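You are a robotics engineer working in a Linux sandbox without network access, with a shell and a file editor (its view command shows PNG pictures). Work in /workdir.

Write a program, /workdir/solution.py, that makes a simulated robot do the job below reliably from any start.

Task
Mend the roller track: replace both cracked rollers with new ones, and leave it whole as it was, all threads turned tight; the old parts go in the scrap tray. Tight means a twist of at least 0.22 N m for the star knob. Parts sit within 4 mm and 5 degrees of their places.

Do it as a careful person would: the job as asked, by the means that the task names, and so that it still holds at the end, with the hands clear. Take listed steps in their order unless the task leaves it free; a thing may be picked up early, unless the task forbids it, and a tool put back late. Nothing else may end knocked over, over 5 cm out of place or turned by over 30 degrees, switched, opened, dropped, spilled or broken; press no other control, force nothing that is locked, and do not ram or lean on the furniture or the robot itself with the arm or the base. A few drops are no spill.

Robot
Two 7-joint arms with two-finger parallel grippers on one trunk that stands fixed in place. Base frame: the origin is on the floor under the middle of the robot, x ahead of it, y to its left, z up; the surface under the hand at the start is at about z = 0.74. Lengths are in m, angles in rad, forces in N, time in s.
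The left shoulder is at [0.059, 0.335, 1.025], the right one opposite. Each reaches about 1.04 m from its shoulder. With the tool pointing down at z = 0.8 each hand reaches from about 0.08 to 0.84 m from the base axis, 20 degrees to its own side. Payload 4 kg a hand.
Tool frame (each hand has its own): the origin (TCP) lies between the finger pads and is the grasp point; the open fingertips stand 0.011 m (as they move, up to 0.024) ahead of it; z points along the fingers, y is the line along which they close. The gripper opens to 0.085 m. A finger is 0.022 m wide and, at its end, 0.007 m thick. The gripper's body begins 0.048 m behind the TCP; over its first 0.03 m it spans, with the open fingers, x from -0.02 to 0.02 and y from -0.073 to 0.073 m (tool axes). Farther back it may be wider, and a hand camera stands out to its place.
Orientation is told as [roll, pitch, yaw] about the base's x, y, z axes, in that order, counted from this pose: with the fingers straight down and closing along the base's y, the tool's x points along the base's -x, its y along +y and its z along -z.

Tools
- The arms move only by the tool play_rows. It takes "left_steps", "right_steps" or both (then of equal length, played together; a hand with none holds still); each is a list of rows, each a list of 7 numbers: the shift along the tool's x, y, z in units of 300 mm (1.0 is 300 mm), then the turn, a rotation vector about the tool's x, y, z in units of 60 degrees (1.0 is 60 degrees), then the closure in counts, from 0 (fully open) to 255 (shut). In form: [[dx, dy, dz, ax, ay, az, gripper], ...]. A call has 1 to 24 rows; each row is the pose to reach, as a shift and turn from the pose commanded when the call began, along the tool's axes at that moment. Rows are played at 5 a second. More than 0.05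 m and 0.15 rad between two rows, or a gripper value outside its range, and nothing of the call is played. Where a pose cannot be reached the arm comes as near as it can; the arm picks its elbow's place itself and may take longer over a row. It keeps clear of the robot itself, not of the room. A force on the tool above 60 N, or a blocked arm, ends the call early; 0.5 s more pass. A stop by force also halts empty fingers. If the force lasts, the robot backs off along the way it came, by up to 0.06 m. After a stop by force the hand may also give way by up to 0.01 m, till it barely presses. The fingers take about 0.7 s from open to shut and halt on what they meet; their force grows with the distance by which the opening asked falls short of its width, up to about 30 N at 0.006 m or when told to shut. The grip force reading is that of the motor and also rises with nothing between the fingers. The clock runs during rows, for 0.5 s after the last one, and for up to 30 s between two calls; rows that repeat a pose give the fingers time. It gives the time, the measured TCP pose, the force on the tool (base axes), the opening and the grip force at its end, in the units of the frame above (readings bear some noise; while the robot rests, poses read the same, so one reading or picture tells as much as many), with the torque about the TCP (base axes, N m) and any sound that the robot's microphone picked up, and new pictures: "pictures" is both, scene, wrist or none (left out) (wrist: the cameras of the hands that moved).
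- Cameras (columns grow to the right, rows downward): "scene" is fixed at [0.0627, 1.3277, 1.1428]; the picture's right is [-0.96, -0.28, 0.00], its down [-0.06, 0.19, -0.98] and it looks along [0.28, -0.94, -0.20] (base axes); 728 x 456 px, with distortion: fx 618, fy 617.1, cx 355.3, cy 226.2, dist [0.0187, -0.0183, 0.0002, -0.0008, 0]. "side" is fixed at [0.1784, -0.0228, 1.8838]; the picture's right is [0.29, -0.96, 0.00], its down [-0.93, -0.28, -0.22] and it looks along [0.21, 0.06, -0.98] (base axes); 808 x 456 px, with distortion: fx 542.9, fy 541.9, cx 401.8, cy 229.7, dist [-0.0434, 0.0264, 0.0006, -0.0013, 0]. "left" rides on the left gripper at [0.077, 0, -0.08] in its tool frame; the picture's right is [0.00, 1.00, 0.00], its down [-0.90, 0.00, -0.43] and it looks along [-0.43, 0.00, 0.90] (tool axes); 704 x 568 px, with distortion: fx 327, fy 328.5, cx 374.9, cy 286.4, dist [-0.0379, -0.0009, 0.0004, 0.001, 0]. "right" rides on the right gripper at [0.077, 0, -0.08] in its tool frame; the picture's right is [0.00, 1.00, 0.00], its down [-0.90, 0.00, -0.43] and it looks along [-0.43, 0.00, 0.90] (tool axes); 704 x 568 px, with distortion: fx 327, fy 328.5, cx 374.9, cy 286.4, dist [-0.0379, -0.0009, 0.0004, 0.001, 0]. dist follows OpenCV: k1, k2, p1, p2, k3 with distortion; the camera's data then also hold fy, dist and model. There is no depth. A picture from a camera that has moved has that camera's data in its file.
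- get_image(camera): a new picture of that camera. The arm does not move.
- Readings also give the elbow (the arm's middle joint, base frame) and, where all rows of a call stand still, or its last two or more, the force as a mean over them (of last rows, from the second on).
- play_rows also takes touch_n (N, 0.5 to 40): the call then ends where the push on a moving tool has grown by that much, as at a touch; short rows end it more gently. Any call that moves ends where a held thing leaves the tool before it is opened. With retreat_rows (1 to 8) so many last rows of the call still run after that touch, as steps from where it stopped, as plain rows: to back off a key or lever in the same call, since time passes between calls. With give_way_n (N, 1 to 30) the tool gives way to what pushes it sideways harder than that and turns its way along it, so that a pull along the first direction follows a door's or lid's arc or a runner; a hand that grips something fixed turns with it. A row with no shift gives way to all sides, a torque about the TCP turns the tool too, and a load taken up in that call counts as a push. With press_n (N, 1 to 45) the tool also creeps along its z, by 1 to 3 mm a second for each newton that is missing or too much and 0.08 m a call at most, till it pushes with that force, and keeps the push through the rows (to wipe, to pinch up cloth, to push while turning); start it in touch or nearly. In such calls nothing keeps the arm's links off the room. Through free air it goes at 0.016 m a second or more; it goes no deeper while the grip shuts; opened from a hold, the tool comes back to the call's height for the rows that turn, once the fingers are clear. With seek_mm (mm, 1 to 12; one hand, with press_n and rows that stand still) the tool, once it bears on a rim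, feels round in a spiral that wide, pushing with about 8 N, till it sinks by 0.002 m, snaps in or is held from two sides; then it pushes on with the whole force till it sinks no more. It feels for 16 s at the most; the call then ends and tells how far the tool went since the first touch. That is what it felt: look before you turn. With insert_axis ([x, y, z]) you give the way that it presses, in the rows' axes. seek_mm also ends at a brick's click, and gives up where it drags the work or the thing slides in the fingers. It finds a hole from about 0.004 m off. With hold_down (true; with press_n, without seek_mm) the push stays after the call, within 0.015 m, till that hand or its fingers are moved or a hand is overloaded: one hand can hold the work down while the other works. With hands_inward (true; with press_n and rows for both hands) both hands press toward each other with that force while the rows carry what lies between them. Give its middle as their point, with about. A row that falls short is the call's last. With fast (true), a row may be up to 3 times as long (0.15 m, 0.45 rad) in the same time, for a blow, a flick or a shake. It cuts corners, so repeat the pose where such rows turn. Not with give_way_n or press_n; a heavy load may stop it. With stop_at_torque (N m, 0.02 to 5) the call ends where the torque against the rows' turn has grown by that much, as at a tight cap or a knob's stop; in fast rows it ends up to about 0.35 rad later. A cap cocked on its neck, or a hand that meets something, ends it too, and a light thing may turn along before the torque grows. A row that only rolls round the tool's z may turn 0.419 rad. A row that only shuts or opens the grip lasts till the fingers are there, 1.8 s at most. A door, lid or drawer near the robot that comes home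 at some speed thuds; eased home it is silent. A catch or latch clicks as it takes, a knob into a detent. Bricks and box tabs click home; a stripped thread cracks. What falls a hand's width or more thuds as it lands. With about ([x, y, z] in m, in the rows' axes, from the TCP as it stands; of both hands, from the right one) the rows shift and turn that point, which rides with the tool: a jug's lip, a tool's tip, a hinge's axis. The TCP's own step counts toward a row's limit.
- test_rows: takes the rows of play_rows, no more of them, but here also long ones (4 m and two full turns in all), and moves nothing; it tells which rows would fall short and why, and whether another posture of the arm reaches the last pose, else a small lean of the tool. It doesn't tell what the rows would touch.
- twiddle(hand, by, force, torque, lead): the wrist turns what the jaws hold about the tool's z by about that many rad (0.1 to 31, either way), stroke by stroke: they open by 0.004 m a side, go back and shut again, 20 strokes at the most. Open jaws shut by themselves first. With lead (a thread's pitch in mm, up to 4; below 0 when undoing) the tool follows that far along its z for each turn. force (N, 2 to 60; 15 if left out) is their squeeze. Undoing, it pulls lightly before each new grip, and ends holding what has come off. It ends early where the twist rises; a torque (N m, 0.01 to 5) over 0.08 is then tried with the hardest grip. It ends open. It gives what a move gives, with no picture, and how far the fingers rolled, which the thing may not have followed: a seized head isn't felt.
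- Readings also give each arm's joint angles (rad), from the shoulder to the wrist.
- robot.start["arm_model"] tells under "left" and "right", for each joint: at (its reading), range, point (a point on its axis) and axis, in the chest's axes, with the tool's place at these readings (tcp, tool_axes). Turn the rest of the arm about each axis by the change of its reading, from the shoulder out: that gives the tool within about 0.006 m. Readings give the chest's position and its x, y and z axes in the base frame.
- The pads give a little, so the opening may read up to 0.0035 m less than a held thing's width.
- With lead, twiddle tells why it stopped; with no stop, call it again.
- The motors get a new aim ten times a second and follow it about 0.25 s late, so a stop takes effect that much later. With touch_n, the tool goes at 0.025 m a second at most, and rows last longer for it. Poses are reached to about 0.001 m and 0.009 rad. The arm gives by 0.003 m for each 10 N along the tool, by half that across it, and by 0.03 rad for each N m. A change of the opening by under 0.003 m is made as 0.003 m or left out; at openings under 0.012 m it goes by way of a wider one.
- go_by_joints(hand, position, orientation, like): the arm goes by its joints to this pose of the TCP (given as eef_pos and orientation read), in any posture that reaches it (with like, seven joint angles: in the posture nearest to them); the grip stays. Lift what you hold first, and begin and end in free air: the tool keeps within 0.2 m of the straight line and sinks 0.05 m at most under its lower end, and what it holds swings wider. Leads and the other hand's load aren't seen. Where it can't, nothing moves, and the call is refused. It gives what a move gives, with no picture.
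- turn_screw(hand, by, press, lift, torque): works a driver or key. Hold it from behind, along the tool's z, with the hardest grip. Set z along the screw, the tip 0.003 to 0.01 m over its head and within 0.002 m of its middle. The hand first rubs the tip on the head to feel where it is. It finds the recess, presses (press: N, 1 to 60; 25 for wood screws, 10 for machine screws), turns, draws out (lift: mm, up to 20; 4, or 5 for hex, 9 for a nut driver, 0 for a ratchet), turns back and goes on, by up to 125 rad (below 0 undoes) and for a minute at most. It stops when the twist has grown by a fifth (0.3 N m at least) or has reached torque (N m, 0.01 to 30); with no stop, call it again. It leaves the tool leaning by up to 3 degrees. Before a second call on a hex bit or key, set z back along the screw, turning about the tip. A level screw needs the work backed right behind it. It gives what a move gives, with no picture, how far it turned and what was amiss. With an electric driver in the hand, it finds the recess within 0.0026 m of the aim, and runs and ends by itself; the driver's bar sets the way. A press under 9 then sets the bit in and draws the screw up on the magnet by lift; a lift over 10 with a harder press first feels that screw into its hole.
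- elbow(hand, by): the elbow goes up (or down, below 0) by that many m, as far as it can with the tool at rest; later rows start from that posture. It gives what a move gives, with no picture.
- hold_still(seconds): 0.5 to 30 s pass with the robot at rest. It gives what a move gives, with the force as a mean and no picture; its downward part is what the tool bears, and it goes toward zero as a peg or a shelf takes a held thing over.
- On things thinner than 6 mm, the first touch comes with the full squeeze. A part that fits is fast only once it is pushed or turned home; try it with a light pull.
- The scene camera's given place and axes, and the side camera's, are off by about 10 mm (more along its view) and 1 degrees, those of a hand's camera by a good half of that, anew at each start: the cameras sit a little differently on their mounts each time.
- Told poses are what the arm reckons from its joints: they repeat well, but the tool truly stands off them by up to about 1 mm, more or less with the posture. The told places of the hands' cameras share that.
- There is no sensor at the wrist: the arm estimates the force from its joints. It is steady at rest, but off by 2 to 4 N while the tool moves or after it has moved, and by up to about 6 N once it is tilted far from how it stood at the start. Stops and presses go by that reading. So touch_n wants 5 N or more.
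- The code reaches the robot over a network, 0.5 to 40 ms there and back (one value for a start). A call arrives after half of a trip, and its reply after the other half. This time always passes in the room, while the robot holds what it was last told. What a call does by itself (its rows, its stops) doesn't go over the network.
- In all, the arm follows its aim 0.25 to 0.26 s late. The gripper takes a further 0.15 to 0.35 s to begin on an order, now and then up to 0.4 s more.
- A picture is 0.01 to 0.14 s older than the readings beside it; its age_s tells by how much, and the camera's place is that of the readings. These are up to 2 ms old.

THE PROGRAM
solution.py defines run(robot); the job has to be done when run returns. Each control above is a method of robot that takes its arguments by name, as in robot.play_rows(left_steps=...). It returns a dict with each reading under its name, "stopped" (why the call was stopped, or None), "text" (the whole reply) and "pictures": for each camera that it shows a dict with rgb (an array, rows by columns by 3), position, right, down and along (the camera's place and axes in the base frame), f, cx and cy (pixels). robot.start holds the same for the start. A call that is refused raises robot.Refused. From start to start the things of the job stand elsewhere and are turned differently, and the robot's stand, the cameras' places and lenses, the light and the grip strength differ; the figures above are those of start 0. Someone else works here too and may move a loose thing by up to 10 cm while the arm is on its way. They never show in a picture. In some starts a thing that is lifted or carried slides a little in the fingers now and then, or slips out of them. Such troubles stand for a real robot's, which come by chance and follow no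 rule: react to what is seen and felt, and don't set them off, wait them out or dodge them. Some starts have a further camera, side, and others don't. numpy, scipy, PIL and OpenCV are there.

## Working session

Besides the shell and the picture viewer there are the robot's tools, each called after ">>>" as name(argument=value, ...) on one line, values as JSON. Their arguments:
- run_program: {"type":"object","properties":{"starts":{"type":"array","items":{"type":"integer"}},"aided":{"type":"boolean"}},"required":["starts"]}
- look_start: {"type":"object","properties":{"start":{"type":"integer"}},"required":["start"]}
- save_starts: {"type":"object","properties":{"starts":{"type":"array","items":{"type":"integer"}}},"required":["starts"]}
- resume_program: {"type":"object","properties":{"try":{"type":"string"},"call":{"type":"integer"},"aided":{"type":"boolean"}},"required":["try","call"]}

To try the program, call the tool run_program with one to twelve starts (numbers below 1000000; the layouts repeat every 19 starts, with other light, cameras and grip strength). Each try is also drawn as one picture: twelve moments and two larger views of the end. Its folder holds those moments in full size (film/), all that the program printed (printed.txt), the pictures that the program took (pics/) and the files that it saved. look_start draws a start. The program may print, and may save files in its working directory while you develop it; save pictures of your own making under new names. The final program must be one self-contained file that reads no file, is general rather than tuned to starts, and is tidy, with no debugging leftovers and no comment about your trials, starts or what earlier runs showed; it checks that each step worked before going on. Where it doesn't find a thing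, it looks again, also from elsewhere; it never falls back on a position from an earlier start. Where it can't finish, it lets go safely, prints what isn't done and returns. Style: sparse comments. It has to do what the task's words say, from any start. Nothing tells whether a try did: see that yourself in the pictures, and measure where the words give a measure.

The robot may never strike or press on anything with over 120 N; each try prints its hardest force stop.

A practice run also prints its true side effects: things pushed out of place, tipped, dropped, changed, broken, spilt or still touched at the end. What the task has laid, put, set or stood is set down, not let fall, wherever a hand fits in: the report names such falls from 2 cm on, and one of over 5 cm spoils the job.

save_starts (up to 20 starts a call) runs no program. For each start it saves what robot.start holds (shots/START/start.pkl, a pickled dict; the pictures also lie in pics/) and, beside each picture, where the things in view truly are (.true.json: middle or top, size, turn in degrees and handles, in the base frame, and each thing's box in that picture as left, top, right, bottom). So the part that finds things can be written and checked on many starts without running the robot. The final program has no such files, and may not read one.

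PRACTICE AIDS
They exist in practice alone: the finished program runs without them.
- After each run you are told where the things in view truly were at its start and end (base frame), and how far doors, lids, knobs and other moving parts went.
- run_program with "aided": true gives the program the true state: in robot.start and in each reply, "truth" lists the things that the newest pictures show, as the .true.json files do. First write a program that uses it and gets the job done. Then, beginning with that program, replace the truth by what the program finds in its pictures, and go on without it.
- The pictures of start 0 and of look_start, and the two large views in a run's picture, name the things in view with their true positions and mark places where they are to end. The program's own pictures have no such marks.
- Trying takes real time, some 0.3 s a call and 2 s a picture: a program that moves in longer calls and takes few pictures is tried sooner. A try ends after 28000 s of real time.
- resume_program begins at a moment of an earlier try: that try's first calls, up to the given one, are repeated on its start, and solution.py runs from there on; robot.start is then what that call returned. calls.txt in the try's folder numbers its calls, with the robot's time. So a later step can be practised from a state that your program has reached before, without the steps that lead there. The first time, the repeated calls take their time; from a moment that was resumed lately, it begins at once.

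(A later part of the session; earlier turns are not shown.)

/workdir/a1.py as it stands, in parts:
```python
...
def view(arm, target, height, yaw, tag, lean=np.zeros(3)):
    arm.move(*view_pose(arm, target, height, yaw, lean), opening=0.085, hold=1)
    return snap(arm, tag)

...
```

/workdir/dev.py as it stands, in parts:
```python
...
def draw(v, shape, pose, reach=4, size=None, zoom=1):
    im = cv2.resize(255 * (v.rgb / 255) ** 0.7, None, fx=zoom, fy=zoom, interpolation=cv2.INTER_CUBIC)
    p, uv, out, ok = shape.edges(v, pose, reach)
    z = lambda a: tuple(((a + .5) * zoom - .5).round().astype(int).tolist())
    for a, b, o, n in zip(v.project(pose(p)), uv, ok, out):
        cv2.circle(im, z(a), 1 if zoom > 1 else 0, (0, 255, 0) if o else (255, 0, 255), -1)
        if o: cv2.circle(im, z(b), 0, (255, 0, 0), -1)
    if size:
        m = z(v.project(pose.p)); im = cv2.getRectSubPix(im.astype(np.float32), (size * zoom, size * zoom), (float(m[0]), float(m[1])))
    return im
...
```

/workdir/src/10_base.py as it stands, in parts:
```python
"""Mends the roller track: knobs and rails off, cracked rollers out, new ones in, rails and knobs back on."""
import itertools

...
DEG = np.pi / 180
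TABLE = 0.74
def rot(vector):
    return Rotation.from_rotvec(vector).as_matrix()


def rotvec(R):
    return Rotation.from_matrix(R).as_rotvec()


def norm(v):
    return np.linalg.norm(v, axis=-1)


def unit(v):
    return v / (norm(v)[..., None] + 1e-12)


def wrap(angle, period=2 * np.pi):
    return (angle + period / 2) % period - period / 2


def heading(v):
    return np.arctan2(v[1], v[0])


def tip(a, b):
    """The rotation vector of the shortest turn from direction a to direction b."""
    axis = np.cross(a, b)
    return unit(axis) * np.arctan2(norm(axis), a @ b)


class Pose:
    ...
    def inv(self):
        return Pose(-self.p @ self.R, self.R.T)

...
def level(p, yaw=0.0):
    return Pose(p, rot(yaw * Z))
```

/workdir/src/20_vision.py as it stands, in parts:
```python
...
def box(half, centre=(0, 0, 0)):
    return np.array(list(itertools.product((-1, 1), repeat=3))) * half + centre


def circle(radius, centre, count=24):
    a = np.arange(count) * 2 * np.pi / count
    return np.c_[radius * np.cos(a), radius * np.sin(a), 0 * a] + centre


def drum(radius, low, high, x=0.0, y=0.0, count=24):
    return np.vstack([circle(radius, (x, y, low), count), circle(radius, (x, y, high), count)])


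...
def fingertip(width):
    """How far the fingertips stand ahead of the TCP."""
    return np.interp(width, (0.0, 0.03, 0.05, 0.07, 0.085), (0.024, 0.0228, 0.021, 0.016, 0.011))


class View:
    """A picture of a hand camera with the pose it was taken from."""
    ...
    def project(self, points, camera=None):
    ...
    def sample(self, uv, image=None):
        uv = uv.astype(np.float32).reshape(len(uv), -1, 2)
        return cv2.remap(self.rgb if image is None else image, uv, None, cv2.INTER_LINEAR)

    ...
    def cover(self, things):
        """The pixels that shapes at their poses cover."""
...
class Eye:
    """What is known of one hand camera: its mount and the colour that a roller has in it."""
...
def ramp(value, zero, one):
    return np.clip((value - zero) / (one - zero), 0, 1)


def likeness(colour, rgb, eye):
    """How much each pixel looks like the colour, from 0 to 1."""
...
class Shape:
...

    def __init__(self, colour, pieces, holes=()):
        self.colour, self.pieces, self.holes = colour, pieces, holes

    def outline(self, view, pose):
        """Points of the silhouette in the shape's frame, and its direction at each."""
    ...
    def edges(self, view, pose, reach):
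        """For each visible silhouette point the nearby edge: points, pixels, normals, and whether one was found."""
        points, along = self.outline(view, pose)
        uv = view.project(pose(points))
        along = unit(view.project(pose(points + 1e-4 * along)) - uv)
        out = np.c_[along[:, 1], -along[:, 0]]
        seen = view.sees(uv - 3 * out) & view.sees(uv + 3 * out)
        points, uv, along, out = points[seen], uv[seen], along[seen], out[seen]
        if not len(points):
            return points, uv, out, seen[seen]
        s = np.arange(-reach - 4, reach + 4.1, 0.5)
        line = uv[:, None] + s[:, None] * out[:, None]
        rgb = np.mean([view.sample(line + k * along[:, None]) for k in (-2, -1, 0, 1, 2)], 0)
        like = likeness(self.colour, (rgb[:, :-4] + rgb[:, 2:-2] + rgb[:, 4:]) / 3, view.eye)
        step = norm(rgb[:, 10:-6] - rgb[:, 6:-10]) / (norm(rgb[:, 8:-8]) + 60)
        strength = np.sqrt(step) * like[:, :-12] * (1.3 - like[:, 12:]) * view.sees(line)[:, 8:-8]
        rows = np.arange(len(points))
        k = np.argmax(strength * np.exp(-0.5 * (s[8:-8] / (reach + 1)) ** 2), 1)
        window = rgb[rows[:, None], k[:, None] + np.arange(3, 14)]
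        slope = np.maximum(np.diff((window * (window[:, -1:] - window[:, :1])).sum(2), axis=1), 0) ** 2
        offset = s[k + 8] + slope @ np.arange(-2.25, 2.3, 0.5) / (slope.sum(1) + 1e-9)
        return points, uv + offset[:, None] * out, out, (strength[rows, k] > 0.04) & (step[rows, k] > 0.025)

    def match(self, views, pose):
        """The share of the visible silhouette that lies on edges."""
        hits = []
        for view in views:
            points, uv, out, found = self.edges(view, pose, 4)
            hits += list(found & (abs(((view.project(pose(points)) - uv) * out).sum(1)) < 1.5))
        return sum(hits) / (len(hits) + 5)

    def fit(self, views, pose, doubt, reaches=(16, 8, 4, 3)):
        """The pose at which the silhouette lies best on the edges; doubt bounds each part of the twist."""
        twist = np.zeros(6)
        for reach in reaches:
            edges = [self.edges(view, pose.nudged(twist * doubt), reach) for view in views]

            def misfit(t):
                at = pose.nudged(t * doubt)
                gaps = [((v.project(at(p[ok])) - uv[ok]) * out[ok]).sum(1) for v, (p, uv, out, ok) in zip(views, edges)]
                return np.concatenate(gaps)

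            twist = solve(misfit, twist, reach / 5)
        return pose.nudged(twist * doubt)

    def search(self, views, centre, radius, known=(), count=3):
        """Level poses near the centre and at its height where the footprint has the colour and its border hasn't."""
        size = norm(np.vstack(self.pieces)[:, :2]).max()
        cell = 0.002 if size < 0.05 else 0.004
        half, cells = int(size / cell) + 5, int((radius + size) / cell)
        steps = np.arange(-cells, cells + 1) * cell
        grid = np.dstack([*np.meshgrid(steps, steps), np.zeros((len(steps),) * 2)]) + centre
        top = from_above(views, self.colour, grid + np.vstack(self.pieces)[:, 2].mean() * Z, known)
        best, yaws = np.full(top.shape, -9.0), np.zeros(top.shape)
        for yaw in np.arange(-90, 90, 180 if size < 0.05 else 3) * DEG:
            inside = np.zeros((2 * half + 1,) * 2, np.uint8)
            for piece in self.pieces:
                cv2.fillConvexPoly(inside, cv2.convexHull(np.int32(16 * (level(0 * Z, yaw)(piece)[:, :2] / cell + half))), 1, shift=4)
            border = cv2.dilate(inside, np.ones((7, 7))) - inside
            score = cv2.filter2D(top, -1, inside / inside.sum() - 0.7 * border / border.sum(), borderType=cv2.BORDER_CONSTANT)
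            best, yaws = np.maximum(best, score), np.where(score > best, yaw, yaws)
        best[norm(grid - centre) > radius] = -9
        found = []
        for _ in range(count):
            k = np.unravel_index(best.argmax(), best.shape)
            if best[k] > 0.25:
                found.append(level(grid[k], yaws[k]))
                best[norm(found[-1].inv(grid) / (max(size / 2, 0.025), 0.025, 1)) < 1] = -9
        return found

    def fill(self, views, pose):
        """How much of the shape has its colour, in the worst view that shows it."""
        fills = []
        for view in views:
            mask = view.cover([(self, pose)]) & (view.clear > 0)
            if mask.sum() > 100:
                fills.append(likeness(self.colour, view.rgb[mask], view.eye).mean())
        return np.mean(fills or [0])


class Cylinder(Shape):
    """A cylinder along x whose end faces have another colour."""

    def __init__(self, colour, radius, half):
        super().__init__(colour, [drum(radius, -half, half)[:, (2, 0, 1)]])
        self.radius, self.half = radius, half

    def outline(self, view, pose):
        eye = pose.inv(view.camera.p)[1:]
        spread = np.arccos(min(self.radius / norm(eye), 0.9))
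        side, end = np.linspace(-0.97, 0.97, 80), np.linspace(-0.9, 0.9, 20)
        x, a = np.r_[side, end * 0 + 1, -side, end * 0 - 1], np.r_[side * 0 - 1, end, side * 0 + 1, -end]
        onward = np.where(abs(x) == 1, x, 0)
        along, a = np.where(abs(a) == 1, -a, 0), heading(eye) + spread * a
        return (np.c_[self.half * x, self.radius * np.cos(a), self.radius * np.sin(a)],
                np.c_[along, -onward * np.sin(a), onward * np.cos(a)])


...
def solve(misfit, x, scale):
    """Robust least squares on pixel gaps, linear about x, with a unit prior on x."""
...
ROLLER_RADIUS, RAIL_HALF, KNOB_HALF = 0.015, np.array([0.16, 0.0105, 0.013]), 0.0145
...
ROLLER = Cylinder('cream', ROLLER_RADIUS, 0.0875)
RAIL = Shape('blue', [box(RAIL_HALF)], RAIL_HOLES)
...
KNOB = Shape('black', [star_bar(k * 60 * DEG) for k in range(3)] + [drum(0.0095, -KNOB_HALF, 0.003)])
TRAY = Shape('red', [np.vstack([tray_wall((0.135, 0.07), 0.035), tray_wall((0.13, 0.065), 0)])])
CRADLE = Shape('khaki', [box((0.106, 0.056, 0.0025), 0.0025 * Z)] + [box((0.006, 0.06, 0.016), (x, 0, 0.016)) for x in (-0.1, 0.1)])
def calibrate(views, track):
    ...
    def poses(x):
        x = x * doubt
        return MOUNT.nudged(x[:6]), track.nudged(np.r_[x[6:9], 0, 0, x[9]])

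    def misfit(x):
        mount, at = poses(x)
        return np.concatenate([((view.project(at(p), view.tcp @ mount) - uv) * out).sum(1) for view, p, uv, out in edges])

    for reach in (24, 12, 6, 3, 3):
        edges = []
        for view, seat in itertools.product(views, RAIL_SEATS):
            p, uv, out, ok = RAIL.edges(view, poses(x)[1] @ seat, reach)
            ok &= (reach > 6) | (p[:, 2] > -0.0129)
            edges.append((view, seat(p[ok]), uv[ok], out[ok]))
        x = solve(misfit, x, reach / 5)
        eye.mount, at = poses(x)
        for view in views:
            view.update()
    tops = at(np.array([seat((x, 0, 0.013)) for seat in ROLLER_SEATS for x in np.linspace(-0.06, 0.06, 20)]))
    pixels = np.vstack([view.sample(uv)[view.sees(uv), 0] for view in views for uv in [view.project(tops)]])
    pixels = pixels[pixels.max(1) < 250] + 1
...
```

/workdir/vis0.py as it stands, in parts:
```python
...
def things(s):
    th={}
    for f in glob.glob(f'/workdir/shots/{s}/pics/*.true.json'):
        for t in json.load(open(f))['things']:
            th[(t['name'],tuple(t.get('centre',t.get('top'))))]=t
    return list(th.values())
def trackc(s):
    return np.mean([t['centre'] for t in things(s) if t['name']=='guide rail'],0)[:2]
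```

```bash
cd /workdir; cut -c1-520 runs/014_start0/log.txt; grep -h -o 'leaflet[^}]*}' shots/*/pics/*.true.json | head -3
```

```text
[ 0.3454 -0.0203  0.8627] [ 0.345  -0.02    0.8175]
   ! 457.7 stopped in row 12 (right hand): the force on the tool changed by as much as was asked; the commanded pose now  False
probe guide rail (0, 0, 0) contact [-0.8 -0.1 -0.1] [ 0.9 -0.6  0.4] [-0.06  0.32  0.09]
   seek 16.9 [-0.2  1.1 -0.7] [ 1.  -0.4  2.3] ['the right tool went since the first touch: [0.0005, 0.0012, -0.0009]']
   in hand guide rail [-1.1  0.2 11.8] 0.2 0 [0.792, 0.818]
   ! 481.9 stopped in row 4 (right hand): the force on the tool changed by as much as was asked; the commanded pose now l False
probe guide rail (2, 0, 0) contact [ 1.7  0.8 34.8] [0.  0.5 0.1] [-0.08  0.4   0.01]
   ! 486.1 stopped in row 2 (right hand): it sank and bears again, or is held from two sides; the commanded pose is now t False
   seek 4.2 [ 0.3  1.2 -1.1] [ 0.4 -0.5  2. ] ['the right tool went since the first touch: [-0.0007, 0.0005, -0.0354]', 'stopped in row 2 (right hand): it sank and bears again, or is held from two sides; the commanded pose is now the measured one']
   in hand guide rail [-1.2  0.7 11.4] -0.1 0 [0.792, 0.818]
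   ! 494.7 stopped in row 8 (right hand): the force on the tool changed by as much as was asked; the commanded pose now l False
probe guide rail (0, -2, 0) contact [ 0.  -0.2 22. ] [ 0.7  2.5 -2.2] [-0.08  0.24 -0.2 ]
   seek 19.9 [-1.2  0.  -1.8] [1.8 0.8 4.8] ['the right tool went since the first touch: [-0.0012, -0.0004, -0.0006]']
   in hand guide rail [ 0.   0.2 10.7] 1.5 0 [0.792, 0.818]
   ! 523.8 stopped in row 12 (right hand): the force on the tool changed by as much as was asked; the commanded pose now  False
probe guide rail (0, 0, 1.4) contact [-0.2 -0.1 -1.1] [ 0.7 -0.8 -0.4] [-0.06  0.13 -0.34]
   ! 530.7 stopped in row 2 (right hand): it sank and bears again, or is held from two sides; the commanded pose is now t False
   seek 6.9 [-1.5 -0.3 -1.6] [ 0.6  0.  -0.3] ['the right tool went since the first touch: [-0.0011, -0.0003, -0.0005]', 'stopped in row 2 (right hand): it sank and bears again, or is held from two sides; the commanded pose is now the measured one']
   in hand guide rail [ 0.2  0.4 10.9] -0.8 0 [0.792, 0.818]
   ! 539.3 stopped in row 11 (right hand): the force on the tool changed by as much as was asked; the commanded pose now  False
probe guide rail (-1.5, 1.5, 0) contact [-0.7  0.   6.9] [ 2.1 -2.8 -0.4] [ 0.02  0.18 -0.14]
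   ! 543.3 stopped in row 2 (right hand): the held thing left the tool; the commanded pose is now the measured one False
   seek 4.0 [-1.1  0.3 -1.8] [ 1.3 -0.3  0.9] ['the right tool went since the first touch: [-0.0006, -0.0001, -0.0005]', 'stopped in row 2 (right hand): the held thing left the tool; the commanded pose is now the measured one']
   in hand guide rail [ 0.7  0.1 10.7] 0.2 0 [0.792, 0.818]
   ! 550.4 stopped in row 4 (right hand): the force on the tool changed by as much as was asked; the commanded pose now l False
probe guide rail (0, 3.5, 0) contact [ 0.2  4.2 35.1] [ 0.3 -0.1  1.6] [-0.15  0.15 -0.09]
   ! 558.0 stopped in row 2 (right hand): it sank and bears again, or is held from two sides; the commanded pose is now t False
   seek 7.6 [-1.1  0.3 -1.8] [0.4 0.5 1.1] ['the right tool went since the first touch: [-0.0013, -0.0041, -0.037]', 'stopped in row 2 (right hand): it sank and bears again, or is held from two sides; the commanded pose is now the measured one']
   in hand guide rail [-0.3  0.1 10.7] 0.2 0 [0.792, 0.818]
   ! 566.5 stopped in row 11 (right hand): the force on the tool changed by as much as was asked; the commanded pose now  False
probe guide rail (0, 0, -2) contact [-0.2  0.5  9.4] [1.7 0.6 0.1] [-0.15  0.14  0.02]
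   ! 570.0 stopped in row 2 (right hand): it sank and bears again, or is held from two sides; the commanded pose is now t False
   seek 3.5 [-0.9  0.5 -1.9] [ 2.  -1.1  0.9] ['the right tool went since the first touch: [-0.001, 0.0, -0.0102]', 'stopped in row 2 (right hand): it sank and bears again, or is held from two sides; the commanded pose is now the measured one']
   in hand guide rail [-0.5 -0.1 10.6] 0.2 0 [0.792, 0.818]
   in hand guide rail [-0.2 -0.  10.3] 0.2 1 [0.838, 0.865]
   ! 583.7 stopped in row 1 (right hand): the force on the tool changed by as much as was asked; the commanded pose now l False
   contact [-0.4 -0.1 -1.4] [1.4 1.2 1.3]
   T put guide rail [0.345, -0.02, 0.805] -90.0 0 [0.792, 0.818]
603 r picked star knob: p [ 0.4743 -0.5749  0.7681] err [ 0.3 -0.9  0.1] yaw 150.2 F [ 0.8  0.1 -0.8] M [-0.18  0.24 -0.03] w 0.0352 q [-0.58  0.77 -0.07  1.73  0.08  0.65 -0.06] post [ 0.48  0.65 -0.09]
605 r lifted: p [ 0.474  -0.5735  0.8902] err [0.  0.5 0.2] yaw 150.2 F [ 0.8  0.7 -1.5] M [-0.18  0.   -0.06] w 0.0352 q [-0.6   0.56 -0.11  1.62  0.07  0.96 -0.05] post [ 0.51  0.96 -0.08]
   in hand star knob [-1.1  0.  13.2] 0.8 0 [0.862, 0.891]
   ! 614.8 stopped in row 4 (right hand): the force on the tool changed by as much as was asked; the commanded pose now l False
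probe star knob (0, 0, 0) contact [0.3 0.7 0.6] [1.2 0.2 0.5] [-0.08  0.1   0.1 ]
   seek 17.1 [0.1 0.6 0.3] [  6.7 -14.2   9.1] ['the right tool went since the first touch: [-0.0002, 0.0, -0.0003]']
   in hand star knob [-0.7  0.3 13.3] -0.2 0 [0.825, 0.855]
   ! 638.9 stopped in row 4 (right hand): the force on the tool changed by as much as was asked; the commanded pose now l False
probe star knob (1.5, 0, 0) contact [0.6 0.6 0.1] [1.1 0.3 0.4] [-0.28  0.22  0.01]
   seek 17.3 [ 0.6  0.7 -0.3] [ -7.9 -10.9  14.1] ['the right tool went since the first touch: [0.0001, 0.0001, -0.0004]']
   in hand star knob [-0.8  0.1 12.7] -0.2 0 [0.825, 0.855]
   ! 660.1 stopped in row 5 (right hand): the force on the tool changed by as much as was asked; the commanded pose now l False
probe star knob (0, 2.5, 0) contact [0.1 3.2 3.2] [-0.5 -0.3  2.4] [-0.01  0.01 -0.09]
   ! 668.5 stopped in row 2 (right hand): it sank and bears again, or is held from two sides; the commanded pose is now t False
   seek 8.4 [ 0.3  0.7 -0.1] [0.8 0.6 0. ] ['the right tool went since the first touch: [0.0003, -0.0025, -0.0035]', 'stopped in row 2 (right hand): it sank and bears again, or is held from two sides; the commanded pose is now the measured one']
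   in hand star knob [-0.7  0.3 12.9] 0.3 0 [0.825, 0.855]
   ! 675.1 stopped in row 4 (right hand): the force on the tool changed by as much as was asked; the commanded pose now l False
probe star knob (-3, 0, 0) contact [-3.8 -0.4  3.5] [1.2 0.7 0.9] [-0.1   0.24 -0.04]
   ! 683.6 stopped in row 2 (right hand): it sank and bears again, or is held from two sides; the commanded pose is now t False
   seek 8.5 [ 0.3  0.4 -0.1] [1.4 0.5 0.6] ['the right tool went since the first touch: [0.0033, 0.0005, -0.0034]', 'stopped in row 2 (right hand): it sank and bears again, or is held from two sides; the commanded pose is now the measured one']
   in hand star knob [-0.6  0.1 12.9] 0.6 0 [0.825, 0.855]
   ! 690.3 stopped in row 5 (right hand): the force on the tool changed by as much as was asked; the commanded pose now l False
probe star knob (0, -4, 0) contact [-0.6 -4.6  3.5] [ 1.5 -0.2  2.3] [-0.03  0.34  0.08]
   ! 700.7 stopped in row 2 (right hand): it sank and bears again, or is held from two sides; the commanded pose is now t False
   seek 10.4 [0.1 0.6 0. ] [ 0.6 -0.7  1.9] ['the right tool went since the first touch: [0.0006, 0.005, -0.0036]', 'stopped in row 2 (right hand): it sank and bears again, or is held from two sides; the commanded pose is now the measured one']
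   in hand star knob [-0.4  0.4 13. ] -0.3 0 [0.825, 0.854]
   ! 710.5 stopped in row 4 (right hand): the force on the tool changed by as much as was asked; the commanded pose now l False
turn 0 0 -0.4 pull 0.1 [ 3.   1.8 -7.2]
turn 0 1 -0.6 pull 0.0 [ 3.1  1.5 -8.6]
turn 0 2 -0.9 pull 0.1 [ 3.8  3.  -8.2]
turn 0 3 -1.1 pull 0.1 [  1.1   2.6 -10.4]
back -0.1
   ! 733.0 stopped in row 2 (right hand): the force on the tool changed by as much as was asked; the commanded pose now l False
turn 3.5 0 12.3 pull 0.1 [-3.3 -1.3 -5.2]
turn 3.5 1 12.2 pull 0.1 [-5.5 -2.2 -6.9]
turn 3.5 2 11.7 pull 0.1 [-10.5  -1.6  -8.3]
turn 3.5 3 11.5 pull 0.0 [ -5.8   5.8 -13.2]
back 15.4
leaflet", "centre": [0.721, -0.104, 0.873], "size": [0.42, 0.193, 0.265], "yaw": -80.0, "tilt": 0, "foot_top_z": [0.74, 1.005], "box": [-18, 284, 299, 590]}
leaflet", "centre": [0.721, -0.104, 0.873], "size": [0.42, 0.193, 0.265], "yaw": -80.0, "tilt": 0, "foot_top_z": [0.74, 1.005], "box": [243, 306, 592, 607]}
leaflet", "centre": [0.721, -0.104, 0.873], "size": [0.42, 0.193, 0.265], "yaw": -80.0, "tilt": 0, "foot_top_z": [0.74, 1.005], "box": [128, 116, 262, 307]}
```

```bash
cd /workdir; python3 - <<'E'
s=open('src/20_vision.py').read()
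old=s[s.index("    def fit(self, views, pose, doubt"):s.index("    def search(self")]
new='''    def fit(self, views, pose, doubt, axes=None, reaches=(16, 8, 4, 3)):
        """The pose at which the silhouette lies best on the edges; doubt bounds the shift and turn along the axes."""
        axes, x = pose.R if axes is None else axes, np.zeros(6)

        def moved(x):
            return Pose(pose.p + axes @ (x * doubt)[:3], rot(axes @ (x * doubt)[3:]) @ pose.R)

        def misfit(x):
            at = moved(x)
            return np.concatenate([((view.project(at(p[ok])) - uv[ok]) * out[ok]).sum(1) for view, p, uv, out, ok in edges])

        for reach in reaches:
            edges = [(view, *self.edges(view, moved(x), reach)[:4]) for view in views]
            x = solve(misfit, x, reach / 5)
        return moved(x)

'''
s=s.replace(old,new)
s=s.replace('''        """For each visible silhouette point the nearby edge: points, pixels, normals, and whether one was found."""''','''        """For each visible silhouette point the nearby edge: point, pixel, normal, whether there is one, its step."""''')
s=s.replace("            return points, uv, out, seen[seen]\n","            return points, uv, out, seen[seen], points[:, 0]\n")
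s=s.replace("        return points, uv + offset[:, None] * out, out, (strength[rows, k] > 0.04) & (step[rows, k] > 0.025)\n","        found = (strength[rows, k] > 0.04) & (step[rows, k] > self.contrast / 3)\n        return points, uv + offset[:, None] * out, out, found, step[rows, k]\n")
old=s[s.index("    def match(self"):s.index("    def fit(self")]
s=s.replace(old,'''    def match(self, view, pose):
        """The share of the visible silhouette that lies on clear edges."""
        points, uv, out, found, step = self.edges(view, pose, 4)
        near = ramp(abs(((view.project(pose(points)) - uv) * out).sum(1)), 2.5, 1.2)
        return (found * near * ramp(step, 0, self.contrast)).sum() / (len(points) + 5)

''')
old=s[s.index("    def fill(self"):s.index("class Cylinder")]
s=s.replace(old,'''    def fill(self, view, pose):
        """How much of the shape has its colour."""
        pixels = view.rgb[view.cover([(self, pose)]) & (view.clear > 0)]
        return likeness(self.colour, pixels, view.eye).sum() / (len(pixels) + 50)

    def rating(self, views, pose):
        """How well all the views bear out that the shape is at the pose, from 0 to 1."""
        marks = [self.match(view, pose) * min(1, self.fill(view, pose) / 0.5) for view in views]
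        return (np.mean(marks) + min(marks)) / 2


''')
s=s.replace('''    def __init__(self, colour, pieces, holes=()):
        self.colour, self.pieces, self.holes = colour, pieces, holes
''','''    def __init__(self, colour, pieces, holes=()):
        self.colour, self.pieces, self.holes = colour, pieces, holes
        self.contrast = 0.2 if colour == 'black' else 0.07
''')
s=s.replace("            p, uv, out, ok = RAIL.edges(view, poses(x)[1] @ seat, reach)\n","            p, uv, out, ok, _ = RAIL.edges(view, poses(x)[1] @ seat, reach)\n")
s=s.replace("        return cv2.remap(self.rgb if image is None else image, uv, None, cv2.INTER_LINEAR)","        return cv2.remap(self.rgb if image is None else image, uv, None, cv2.INTER_LINEAR)")
open('src/20_vision.py','w').write(s)
d=open('dev.py').read()
d=d.replace("p, uv, out, ok = shape.edges(v, pose, reach)","p, uv, out, ok, _ = shape.edges(v, pose, reach)")
open('dev.py','w').write(d)
E
cat > src/30_arm.py <<'E'


# ---------------------------------------------------------------- the arms

DOWN = np.diag([-1.0, 1.0, -1.0])
UPPER_ARM, FOREARM, HAND = 0.421, 0.314, 0.31
NEAREST, FARTHEST = 0.3, 0.703
OPEN, SHUT = 0.085, 0.0


def downward(p, yaw, lean=0 * Z):
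    return Pose(p, rot(lean) @ rot(yaw * Z) @ DOWN)


def yaw_and_lean(pose):
    lean = tip(-Z, pose.R[:, 2])
    return heading((rot(-lean) @ pose.R @ DOWN)[:, 0]), lean


def backed(pose, distance):
    return pose + -distance * pose.R[:, 2]


def hand_points(opening):
    """Points on the fingers, the gripper's body, the wrist and the camera, in the tool frame."""
    end, inner = fingertip(opening), opening / 2
    points = []
    for back, half, thick in ((0, 0.011, 0.007), (0.012, 0.011, 0.011), (0.025, 0.011, 0.016), (0.036, 0.014, 0.026), (0.047, 0.016, 0.034)):
        points += [(x, side * y, end - back) for x in (-half, 0, half) for y in (inner, inner + thick) for side in (-1, 1)]
    for z, half, wide in ((-0.046, 0.022, min(inner + 0.046, 0.076)), (-0.07, 0.03, 0.076)):
        points += [(x, y, z) for x in (-half, half) for y in np.linspace(-wide, wide, 7)]
    wrist = [circle(0.055, z * Z, 8) for z in (-0.11, -0.19, -0.27, -0.35)]
    return np.vstack([points, *wrist, box((0.026, 0.026, 0.02), (0.08, 0, -0.088))])


class Arm:
    """One arm, with its poses told in the frame of the track."""

    def __init__(self, robot, side):
        self.robot, self.side, self.sign = robot, side, 1 if side == 'left' else -1
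        self.eye, self.reply, self.opening = Eye(), robot.start, OPEN
        self.load, self.hold, self.resting = None, None, False
        self.set_frame(level(TABLE * Z))

    def set_frame(self, frame):
        self.frame, self.shoulder = frame, frame.inv(np.array([0.06, 0.33 * self.sign, 1.025]))
        self.read(self.reply)
        self.aim = self.tcp

    def read(self, reply):
        def value(name):
            return np.array(reply[f'{self.side}_{name}'], float)

        self.reply = reply
        self.tcp = self.frame.inv @ Pose(value('eef_pos'), Rotation.from_euler('xyz', value('orientation')).as_matrix() @ DOWN)
        self.elbow, self.width, self.twist = self.frame.inv(value('elbow')), float(value('gripper_width')), value('moment')[2]

    def look(self):
        return View(self.robot.get_image(camera=self.side)['pictures'][self.side], self.tcp, self.width, self.eye)

    def top_elbow(self, p, R):
        span = p - HAND * R[..., 2] - self.shoulder
        reach, out = norm(span)[..., None], unit(span)
        along = (reach ** 2 + UPPER_ARM ** 2 - FOREARM ** 2) / (2 * reach)
        return self.shoulder + along * out + np.sqrt(np.maximum(UPPER_ARM ** 2 - along ** 2, 0)) * unit(Z - out[..., 2:] * out)

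    def posture(self, p, R, elbow=None):
        """Distance from shoulder to wrist, bend of the wrist and its roll; by default with the elbow on top."""
        wrist = p - HAND * R[..., 2]
        forearm = np.einsum('...i,...ij->...j', unit(wrist - (self.top_elbow(p, R) if elbow is None else elbow)), R)
        return norm(wrist - self.shoulder), np.arccos(forearm[..., 2]), np.arctan2(forearm[..., 1], forearm[..., 0])

    def strain(self, p, R):
        """How awkward tool poses are for the arm; infinite where they are out of its reach."""
        reach, bend, roll = self.posture(p, R)
        cost = ramp(reach, 0.66, FARTHEST) + ramp(reach, 0.35, NEAREST) + ramp(bend, 0.4, 0.1) + 0.5 * ramp(abs(roll), 1.2, 2.9)
        return np.where((reach > NEAREST) & (reach < FARTHEST) & (bend < 1.9) & (abs(roll) < 2.9), cost, np.inf)

    def easy_yaw(self, p):
        return heading(p - self.shoulder) + np.pi

    def within_reach(self, pose):
        span = pose.p - HAND * pose.R[:, 2] - self.shoulder
        reach = np.clip(norm(span), NEAREST, FARTHEST + 0.005)
        return pose + (np.sqrt(max(reach ** 2 - span[2] ** 2, 0)) - norm(span[:2])) * unit(span * (1, 1, 0))

    def path(self, target):
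        """A straight way to the target that turns the way round which keeps the wrist within its range."""
        start = self.tcp
        (yaw, lean), (end_yaw, end_lean) = yaw_and_lean(start), yaw_and_lean(target)
        spin, swing = wrap(end_yaw - yaw), wrap(self.easy_yaw(target.p) - self.easy_yaw(start.p))
        if max(abs(spin), abs(swing)) > 0.2:
            due = swing + self.posture(target.p, target.R)[2] - self.posture(start.p, start.R, self.elbow)[2]
            spin = due + wrap(spin - due)
        count = int(max(norm(target.p - start.p) / 0.03, (abs(spin) + norm(end_lean - lean)) / 0.13)) + 2
        return [downward(start.p + t * (target.p - start.p), yaw + t * spin, lean + t * (end_lean - lean)) for t in np.linspace(0, 1, count)]

    def play(self, poses, opening=None, **options):
        """Plays one row a pose; returns why the arm stopped early, if it did."""
        self.opening, self.resting = self.opening if opening is None else opening, False
        for i in range(0, len(poses), 24):
            steps = [self.aim.inv @ pose for pose in poses[i:i + 24]]
            rows = np.array([[*step.p / 0.3, *rotvec(step.R) / (60 * DEG), 255 - 3000 * self.opening] for step in steps])
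            self.read(self.robot.play_rows(**{self.side + '_steps': np.round(rows, 6).tolist()}, **options))
            stopped = self.reply['stopped'] or ('out of reach' if 'out of reach' in self.reply['text'] else None)
            self.aim = self.tcp if stopped or 'press_n' in options else poses[i:i + 24][-1]
            if stopped:
                return stopped
        return None

    def follow(self, poses, opening=None, step=0.04, turn=0.14, **options):
        rows = []
        for a, b in zip([self.aim] + poses, poses):
            twist = rotvec(a.R.T @ b.R)
            count = int(max(norm(b.p - a.p) / step, norm(twist) / turn)) + 1
            rows += [Pose(a.p + t * (b.p - a.p), a.R @ rot(t * twist)) for t in np.arange(1, count + 1) / count]
        return self.play(rows, opening, **options)

    def move(self, target, opening=None, step=0.02, **options):
        """A short straight move, measured from where the tool truly stands."""
        self.aim = self.tcp
        return self.follow([target, target], opening, step, **options)

    def settle(self, target):
        for _ in range(4):
            if norm(target.p - self.tcp.p) > 0.0003 or norm(rotvec(target.R @ self.tcp.R.T)) > 0.003:
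                self.move(target)

    def grip(self, opening):
        self.play([self.aim], opening)
        return self.width

    def raise_elbow(self):
        if self.top_elbow(self.tcp.p, self.tcp.R)[2] - self.elbow[2] > 0.02:
            self.read(self.robot.elbow(hand=self.side, by=0.3))
            self.aim = self.tcp
E
cat > src/40_things.py <<'E'


# ---------------------------------------------------------------- the things on the table, in the frame of the track

TABLE_TOP = np.array([(-0.215, -0.62), (0.485, 0.63)])
FINGER_ROOM = 0.01
Grasp = collections.namedtuple('Grasp', 'pose width cost firm')


def solid(centre, half, rounding=0.0, turn=0 * Z):
    return Pose(centre, rot(turn)), np.array(half), rounding


def gap(points, solids, most=0.03):
    """The distance of points from the nearest of some rounded boxes."""
    least = np.full(points.shape[:-1], most)
    for pose, half, rounding in solids:
        extent = abs(pose.R) @ half + rounding + most
        near = (abs(points[..., 2] - pose.p[2]) < extent[2]) & (abs(points[..., 1] - pose.p[1]) < extent[1])
        q = abs(pose.inv(points[near])) - half
        least[near] = np.minimum(least[near], norm(np.maximum(q, 0)) + np.minimum(q.max(-1), 0) - rounding)
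    return least


def grasp(point, bite, width, cost, firm, lean=0, spin=0, roll=0):
    """A hold in a part's frame: the fingertips pass the point by the bite, leaning about the line they close along."""
    R = rot(roll * DEG * X) @ rot(spin * DEG * Z) @ rot(lean * DEG * Y) @ DOWN
    return Grasp(Pose(point + (bite - fingertip(width)) * R[:, 2], R), width, cost, firm)


def both_ways(*values):
    return sorted({sign * value for value in values for sign in (-1, 1)})


def turns(*vectors):
    """Every product of one turn from each list of rotation vectors, given in degrees."""
    return [Pose(R=functools.reduce(np.matmul, [rot(v * DEG) for v in each])) for each in itertools.product(*vectors)]


class Thing:
    shape, solids = None, ()

    def __init__(self, pose):
        self.pose = pose

    def obstacles(self, pose=None):
        return [((pose or self.pose) @ at, half, rounding) for at, half, rounding in self.solids]


class Bench(Thing):
    """The track's fixed frame, the leaflet behind it and the wall."""
    solids = [piece for x in (-0.1, 0.1) for piece in (
        solid((x, 0, 0.026), (0.01, 0.16, 0.026)), solid((x, 0, 0), (0.012, 0.182, 0.006)),
        solid((x, 0, 0.04), (0, 0, 0.047), 0.003), solid((0, 1.55 * x, 0), (0.1, 0.003, 0.025)))]
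    solids += [solid((0.35, 0, 0.062), (0.11, 0.31, 0.17), turn=36 * DEG * Y), solid((0.35, 0, 0), (0.15, 0.33, 0.03)),
               solid((0, -0.75, 0), (1, 0.1, 1))]


class Tray(Thing):
    shape = TRAY
    solids = [solid((0, 0, 0), (0.13, 0.065, 0.004))] + [piece for side in (-1, 1) for piece in (
        solid((0, side * 0.067, 0), (0.135, 0.003, 0.035)), solid((side * 0.132, 0, 0), (0.003, 0.07, 0.035)))]


class Cradle(Thing):
    shape = CRADLE
    solids = [solid((0, 0, 0), (0.106, 0.056, 0.005))] + [solid((x, 0, 0), (0.006, 0.06, 0.032)) for x in (-0.1, 0.1)]


class Part(Thing):
    """A thing that gets carried. Subclasses give its body, its grasps, the turns that leave it alike and how it may lie."""

    def __init__(self, pose, name):
        super().__init__(pose)
        self.seat, self.name, self.views, self.lost = pose, name, [], False

    def alike(self, pose=None):
        return [(pose or self.pose) @ turn for turn in self.symmetries]

    def axis(self, pose):
        return pose(np.linspace(-self.length / 2, self.length / 2, 9)[:, None] * X)

    def refit(self, views, pose):
        return self.shape.fit(views, pose, self.doubt)


class Roller(Part):
    shape, length, height = ROLLER, 0.2, 0.0146
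    solids = [solid((0, 0, 0), (0.076, 0, 0), 0.0146), solid((0, 0, 0), (0.102, 0, 0), 0.004)]
    body = np.vstack([circle(0.0146 if abs(x) < 0.09 else 0.004, x * Z, 8) for x in np.r_[-0.106, np.linspace(-0.086, 0.086, 13), 0.106]])[:, (2, 0, 1)]
    symmetries = turns([0 * Z, 180 * Z], [a * X for a in (0, -15, 15, -30, 30)])
    postures, doubt = [Pose()], np.array([0.01, 0.01, 0.015, 0, 0.12, 0.08])
    grasps = [grasp(x * X, bite, 0.0292, abs(x) * 25 + (0.0095 - bite) * 150, abs(x) < 0.04, lean)
              for x in both_ways(0, 0.03, 0.06) for lean in both_ways(0, 15, 30) for bite in (0.0095, 0.005)]


class Rail(Part):
    shape, length, height = RAIL, 0.3, 0.013
    solids = [solid((0, 0, 0), RAIL_HALF)]
    body = np.array(list(itertools.product(np.linspace(-0.16, 0.16, 21), (-0.0105, 0, 0.0105), (-0.013, 0.013))))
    symmetries = [Pose()]
    postures, doubt = turns([0 * X, 90 * X]), np.array([0.01, 0.01, 0.015, 0.3, 0.12, 0.05])
    grasps = [grasp(x * X, bite, 0.021, abs(x) * 40 + (0.009 - bite) * 150, abs(x) < 0.04, lean, spin)
              for x in both_ways(0, 0.03, 0.07, 0.11, 0.145) for lean in both_ways(0, 10, 20, 30, 35, 40)
              for spin in (0, 180) for bite in (0.009, 0.003) if abs(x) < 0.04 or lean in (-20, 0, 20)]


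class Knob(Part):
    shape, length, height = KNOB, 0.0, KNOB_HALF
    solids = [solid((0, 0, 0), (0.011, 0.011, 0.006), 0.0085)]
    body = np.vstack([drum(0.02, 0.002, KNOB_HALF, count=8), circle(0.0095, -KNOB_HALF * Z, 8), -KNOB_HALF * Z])
    symmetries = turns([a * Z for a in range(0, 360, 60)])
    postures = (turns([a * Z for a in (0, 20, 40)], [0 * X, 180 * X])
                + turns([a * Z for a in range(0, 360, 30)], [62 * X, 110 * X]))
    doubt = np.array([0.005, 0.005, 0.008, 0.15, 0.15, 0.25])
    grasps = [grasp(0.0075 * Z, bite, width, (0.016 - bite) * 100 + spin / 60, spin == 0 and abs(lean) <= 30, lean, spin)
              for spin, width in ((0, 0.0352), (30, 0.04)) for lean in both_ways(0, 10, 20, 30, 45, 60, 75, 90)
              for bite in (0.016, 0.011, 0.006)]
    grasps += [grasp((0.01 * np.cos(lean * DEG) - 0.011 * abs(np.sin(lean * DEG))) * Z, 0.01, 0.019, 1, False, lean, spin)
               for lean in both_ways(115, 125, 135, 150, 180) for spin in (0, 30)]
E
sed -i 's/^import itertools$/import collections\nimport functools\nimport itertools/' src/10_base.py
cat > /tmp/q.py <<'E'
import json,glob,numpy as np
from vis0 import things,trackc
for s in range(19):
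    c=trackc(s); T=things(s)
    l=[t for t in T if t['name']=='leaflet'][0]
    print(s,c.round(3),(np.array(l['centre'][:2])-c).round(3),l['yaw'],l['size'])
E
PYTHONPATH=. python3 /tmp/q.py
```

```text
Traceback (most recent call last):
  File "/tmp/q.py", line 2, in <module>
    from vis0 import things,trackc
  File "/workdir/vis0.py", line 1, in <module>
    import numpy as np, cv2, json, pickle, glob
ModuleNotFoundError: No module named 'cv2'
```

```bash
cd /workdir; echo $PYTHONPATH; cp /tmp/q.py q.py; python3 q.py
```

```text
  File "/workdir/q.py", line 5, in <module>
    l=[t for t in T if t['name']=='leaflet'][0]
      ~~~~~~~~~~~~~~~~~~~~~~~~~~~~~~~~~~~~~~^^^
IndexError: list index out of range
```

```bash
cd /workdir; cat > q.py <<'E'
import json,glob,numpy as np
from vis0 import things,trackc
for s in range(19):
    c=trackc(s); T=things(s)
    l=[t for t in T if t['name']=='leaflet']
    if not l: print(s,c.round(3)); continue
    l=l[0]; a=np.radians(l['yaw']); R=np.array([[np.cos(a),-np.sin(a)],[np.sin(a),np.cos(a)]]); m=np.array(l['centre'][:2])-c
    print(s,c.round(3),m.round(3),l['yaw'],l['size'],(m+R@[.21,-.0965]).round(3),(m+R@[-.21,-.0965]).round(3))
E
python3 q.py
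```

```text
0 [ 0.445 -0.02 ]
1 [ 0.395 -0.02 ] [ 0.326 -0.084] -80.0 [0.42, 0.193, 0.265] [ 0.267 -0.308] [0.194 0.106]
2 [0.395 0.03 ] [ 0.284 -0.062] -99.0 [0.42, 0.193, 0.265] [ 0.156 -0.254] [0.222 0.161]
3 [0.545 0.03 ] [ 0.313 -0.035] -84.0 [0.42, 0.193, 0.265] [ 0.239 -0.254] [0.195 0.164]
4 [0.545 0.03 ]
5 [ 0.545 -0.07 ]
6 [ 0.495 -0.02 ]
7 [ 0.395 -0.02 ] [ 0.283 -0.093] -82.0 [0.42, 0.193, 0.265] [ 0.217 -0.314] [0.158 0.102]
8 [0.495 0.08 ]
9 [0.445 0.08 ] [0.342 0.071] -90.0 [0.42, 0.193, 0.265] [ 0.246 -0.139] [0.246 0.281]
10 [0.495 0.08 ]
11 [0.545 0.08 ]
12 [0.495 0.08 ]
13 [0.495 0.03 ] [ 0.306 -0.078] -88.0 [0.42, 0.193, 0.265] [ 0.217 -0.291] [0.202 0.129]
14 [0.395 0.08 ] [0.29  0.075] -85.0 [0.42, 0.193, 0.265] [ 0.212 -0.143] [0.176 0.276]
15 [ 0.495 -0.07 ]
16 [0.645 0.03 ]
17 [ 0.395 -0.02 ] [ 0.299 -0.022] -88.0 [0.42, 0.193, 0.265] [ 0.21  -0.235] [0.195 0.185]
18 [0.395 0.03 ] [0.324 0.077] -79.0 [0.42, 0.193, 0.265] [ 0.269 -0.148] [0.189 0.265]
```

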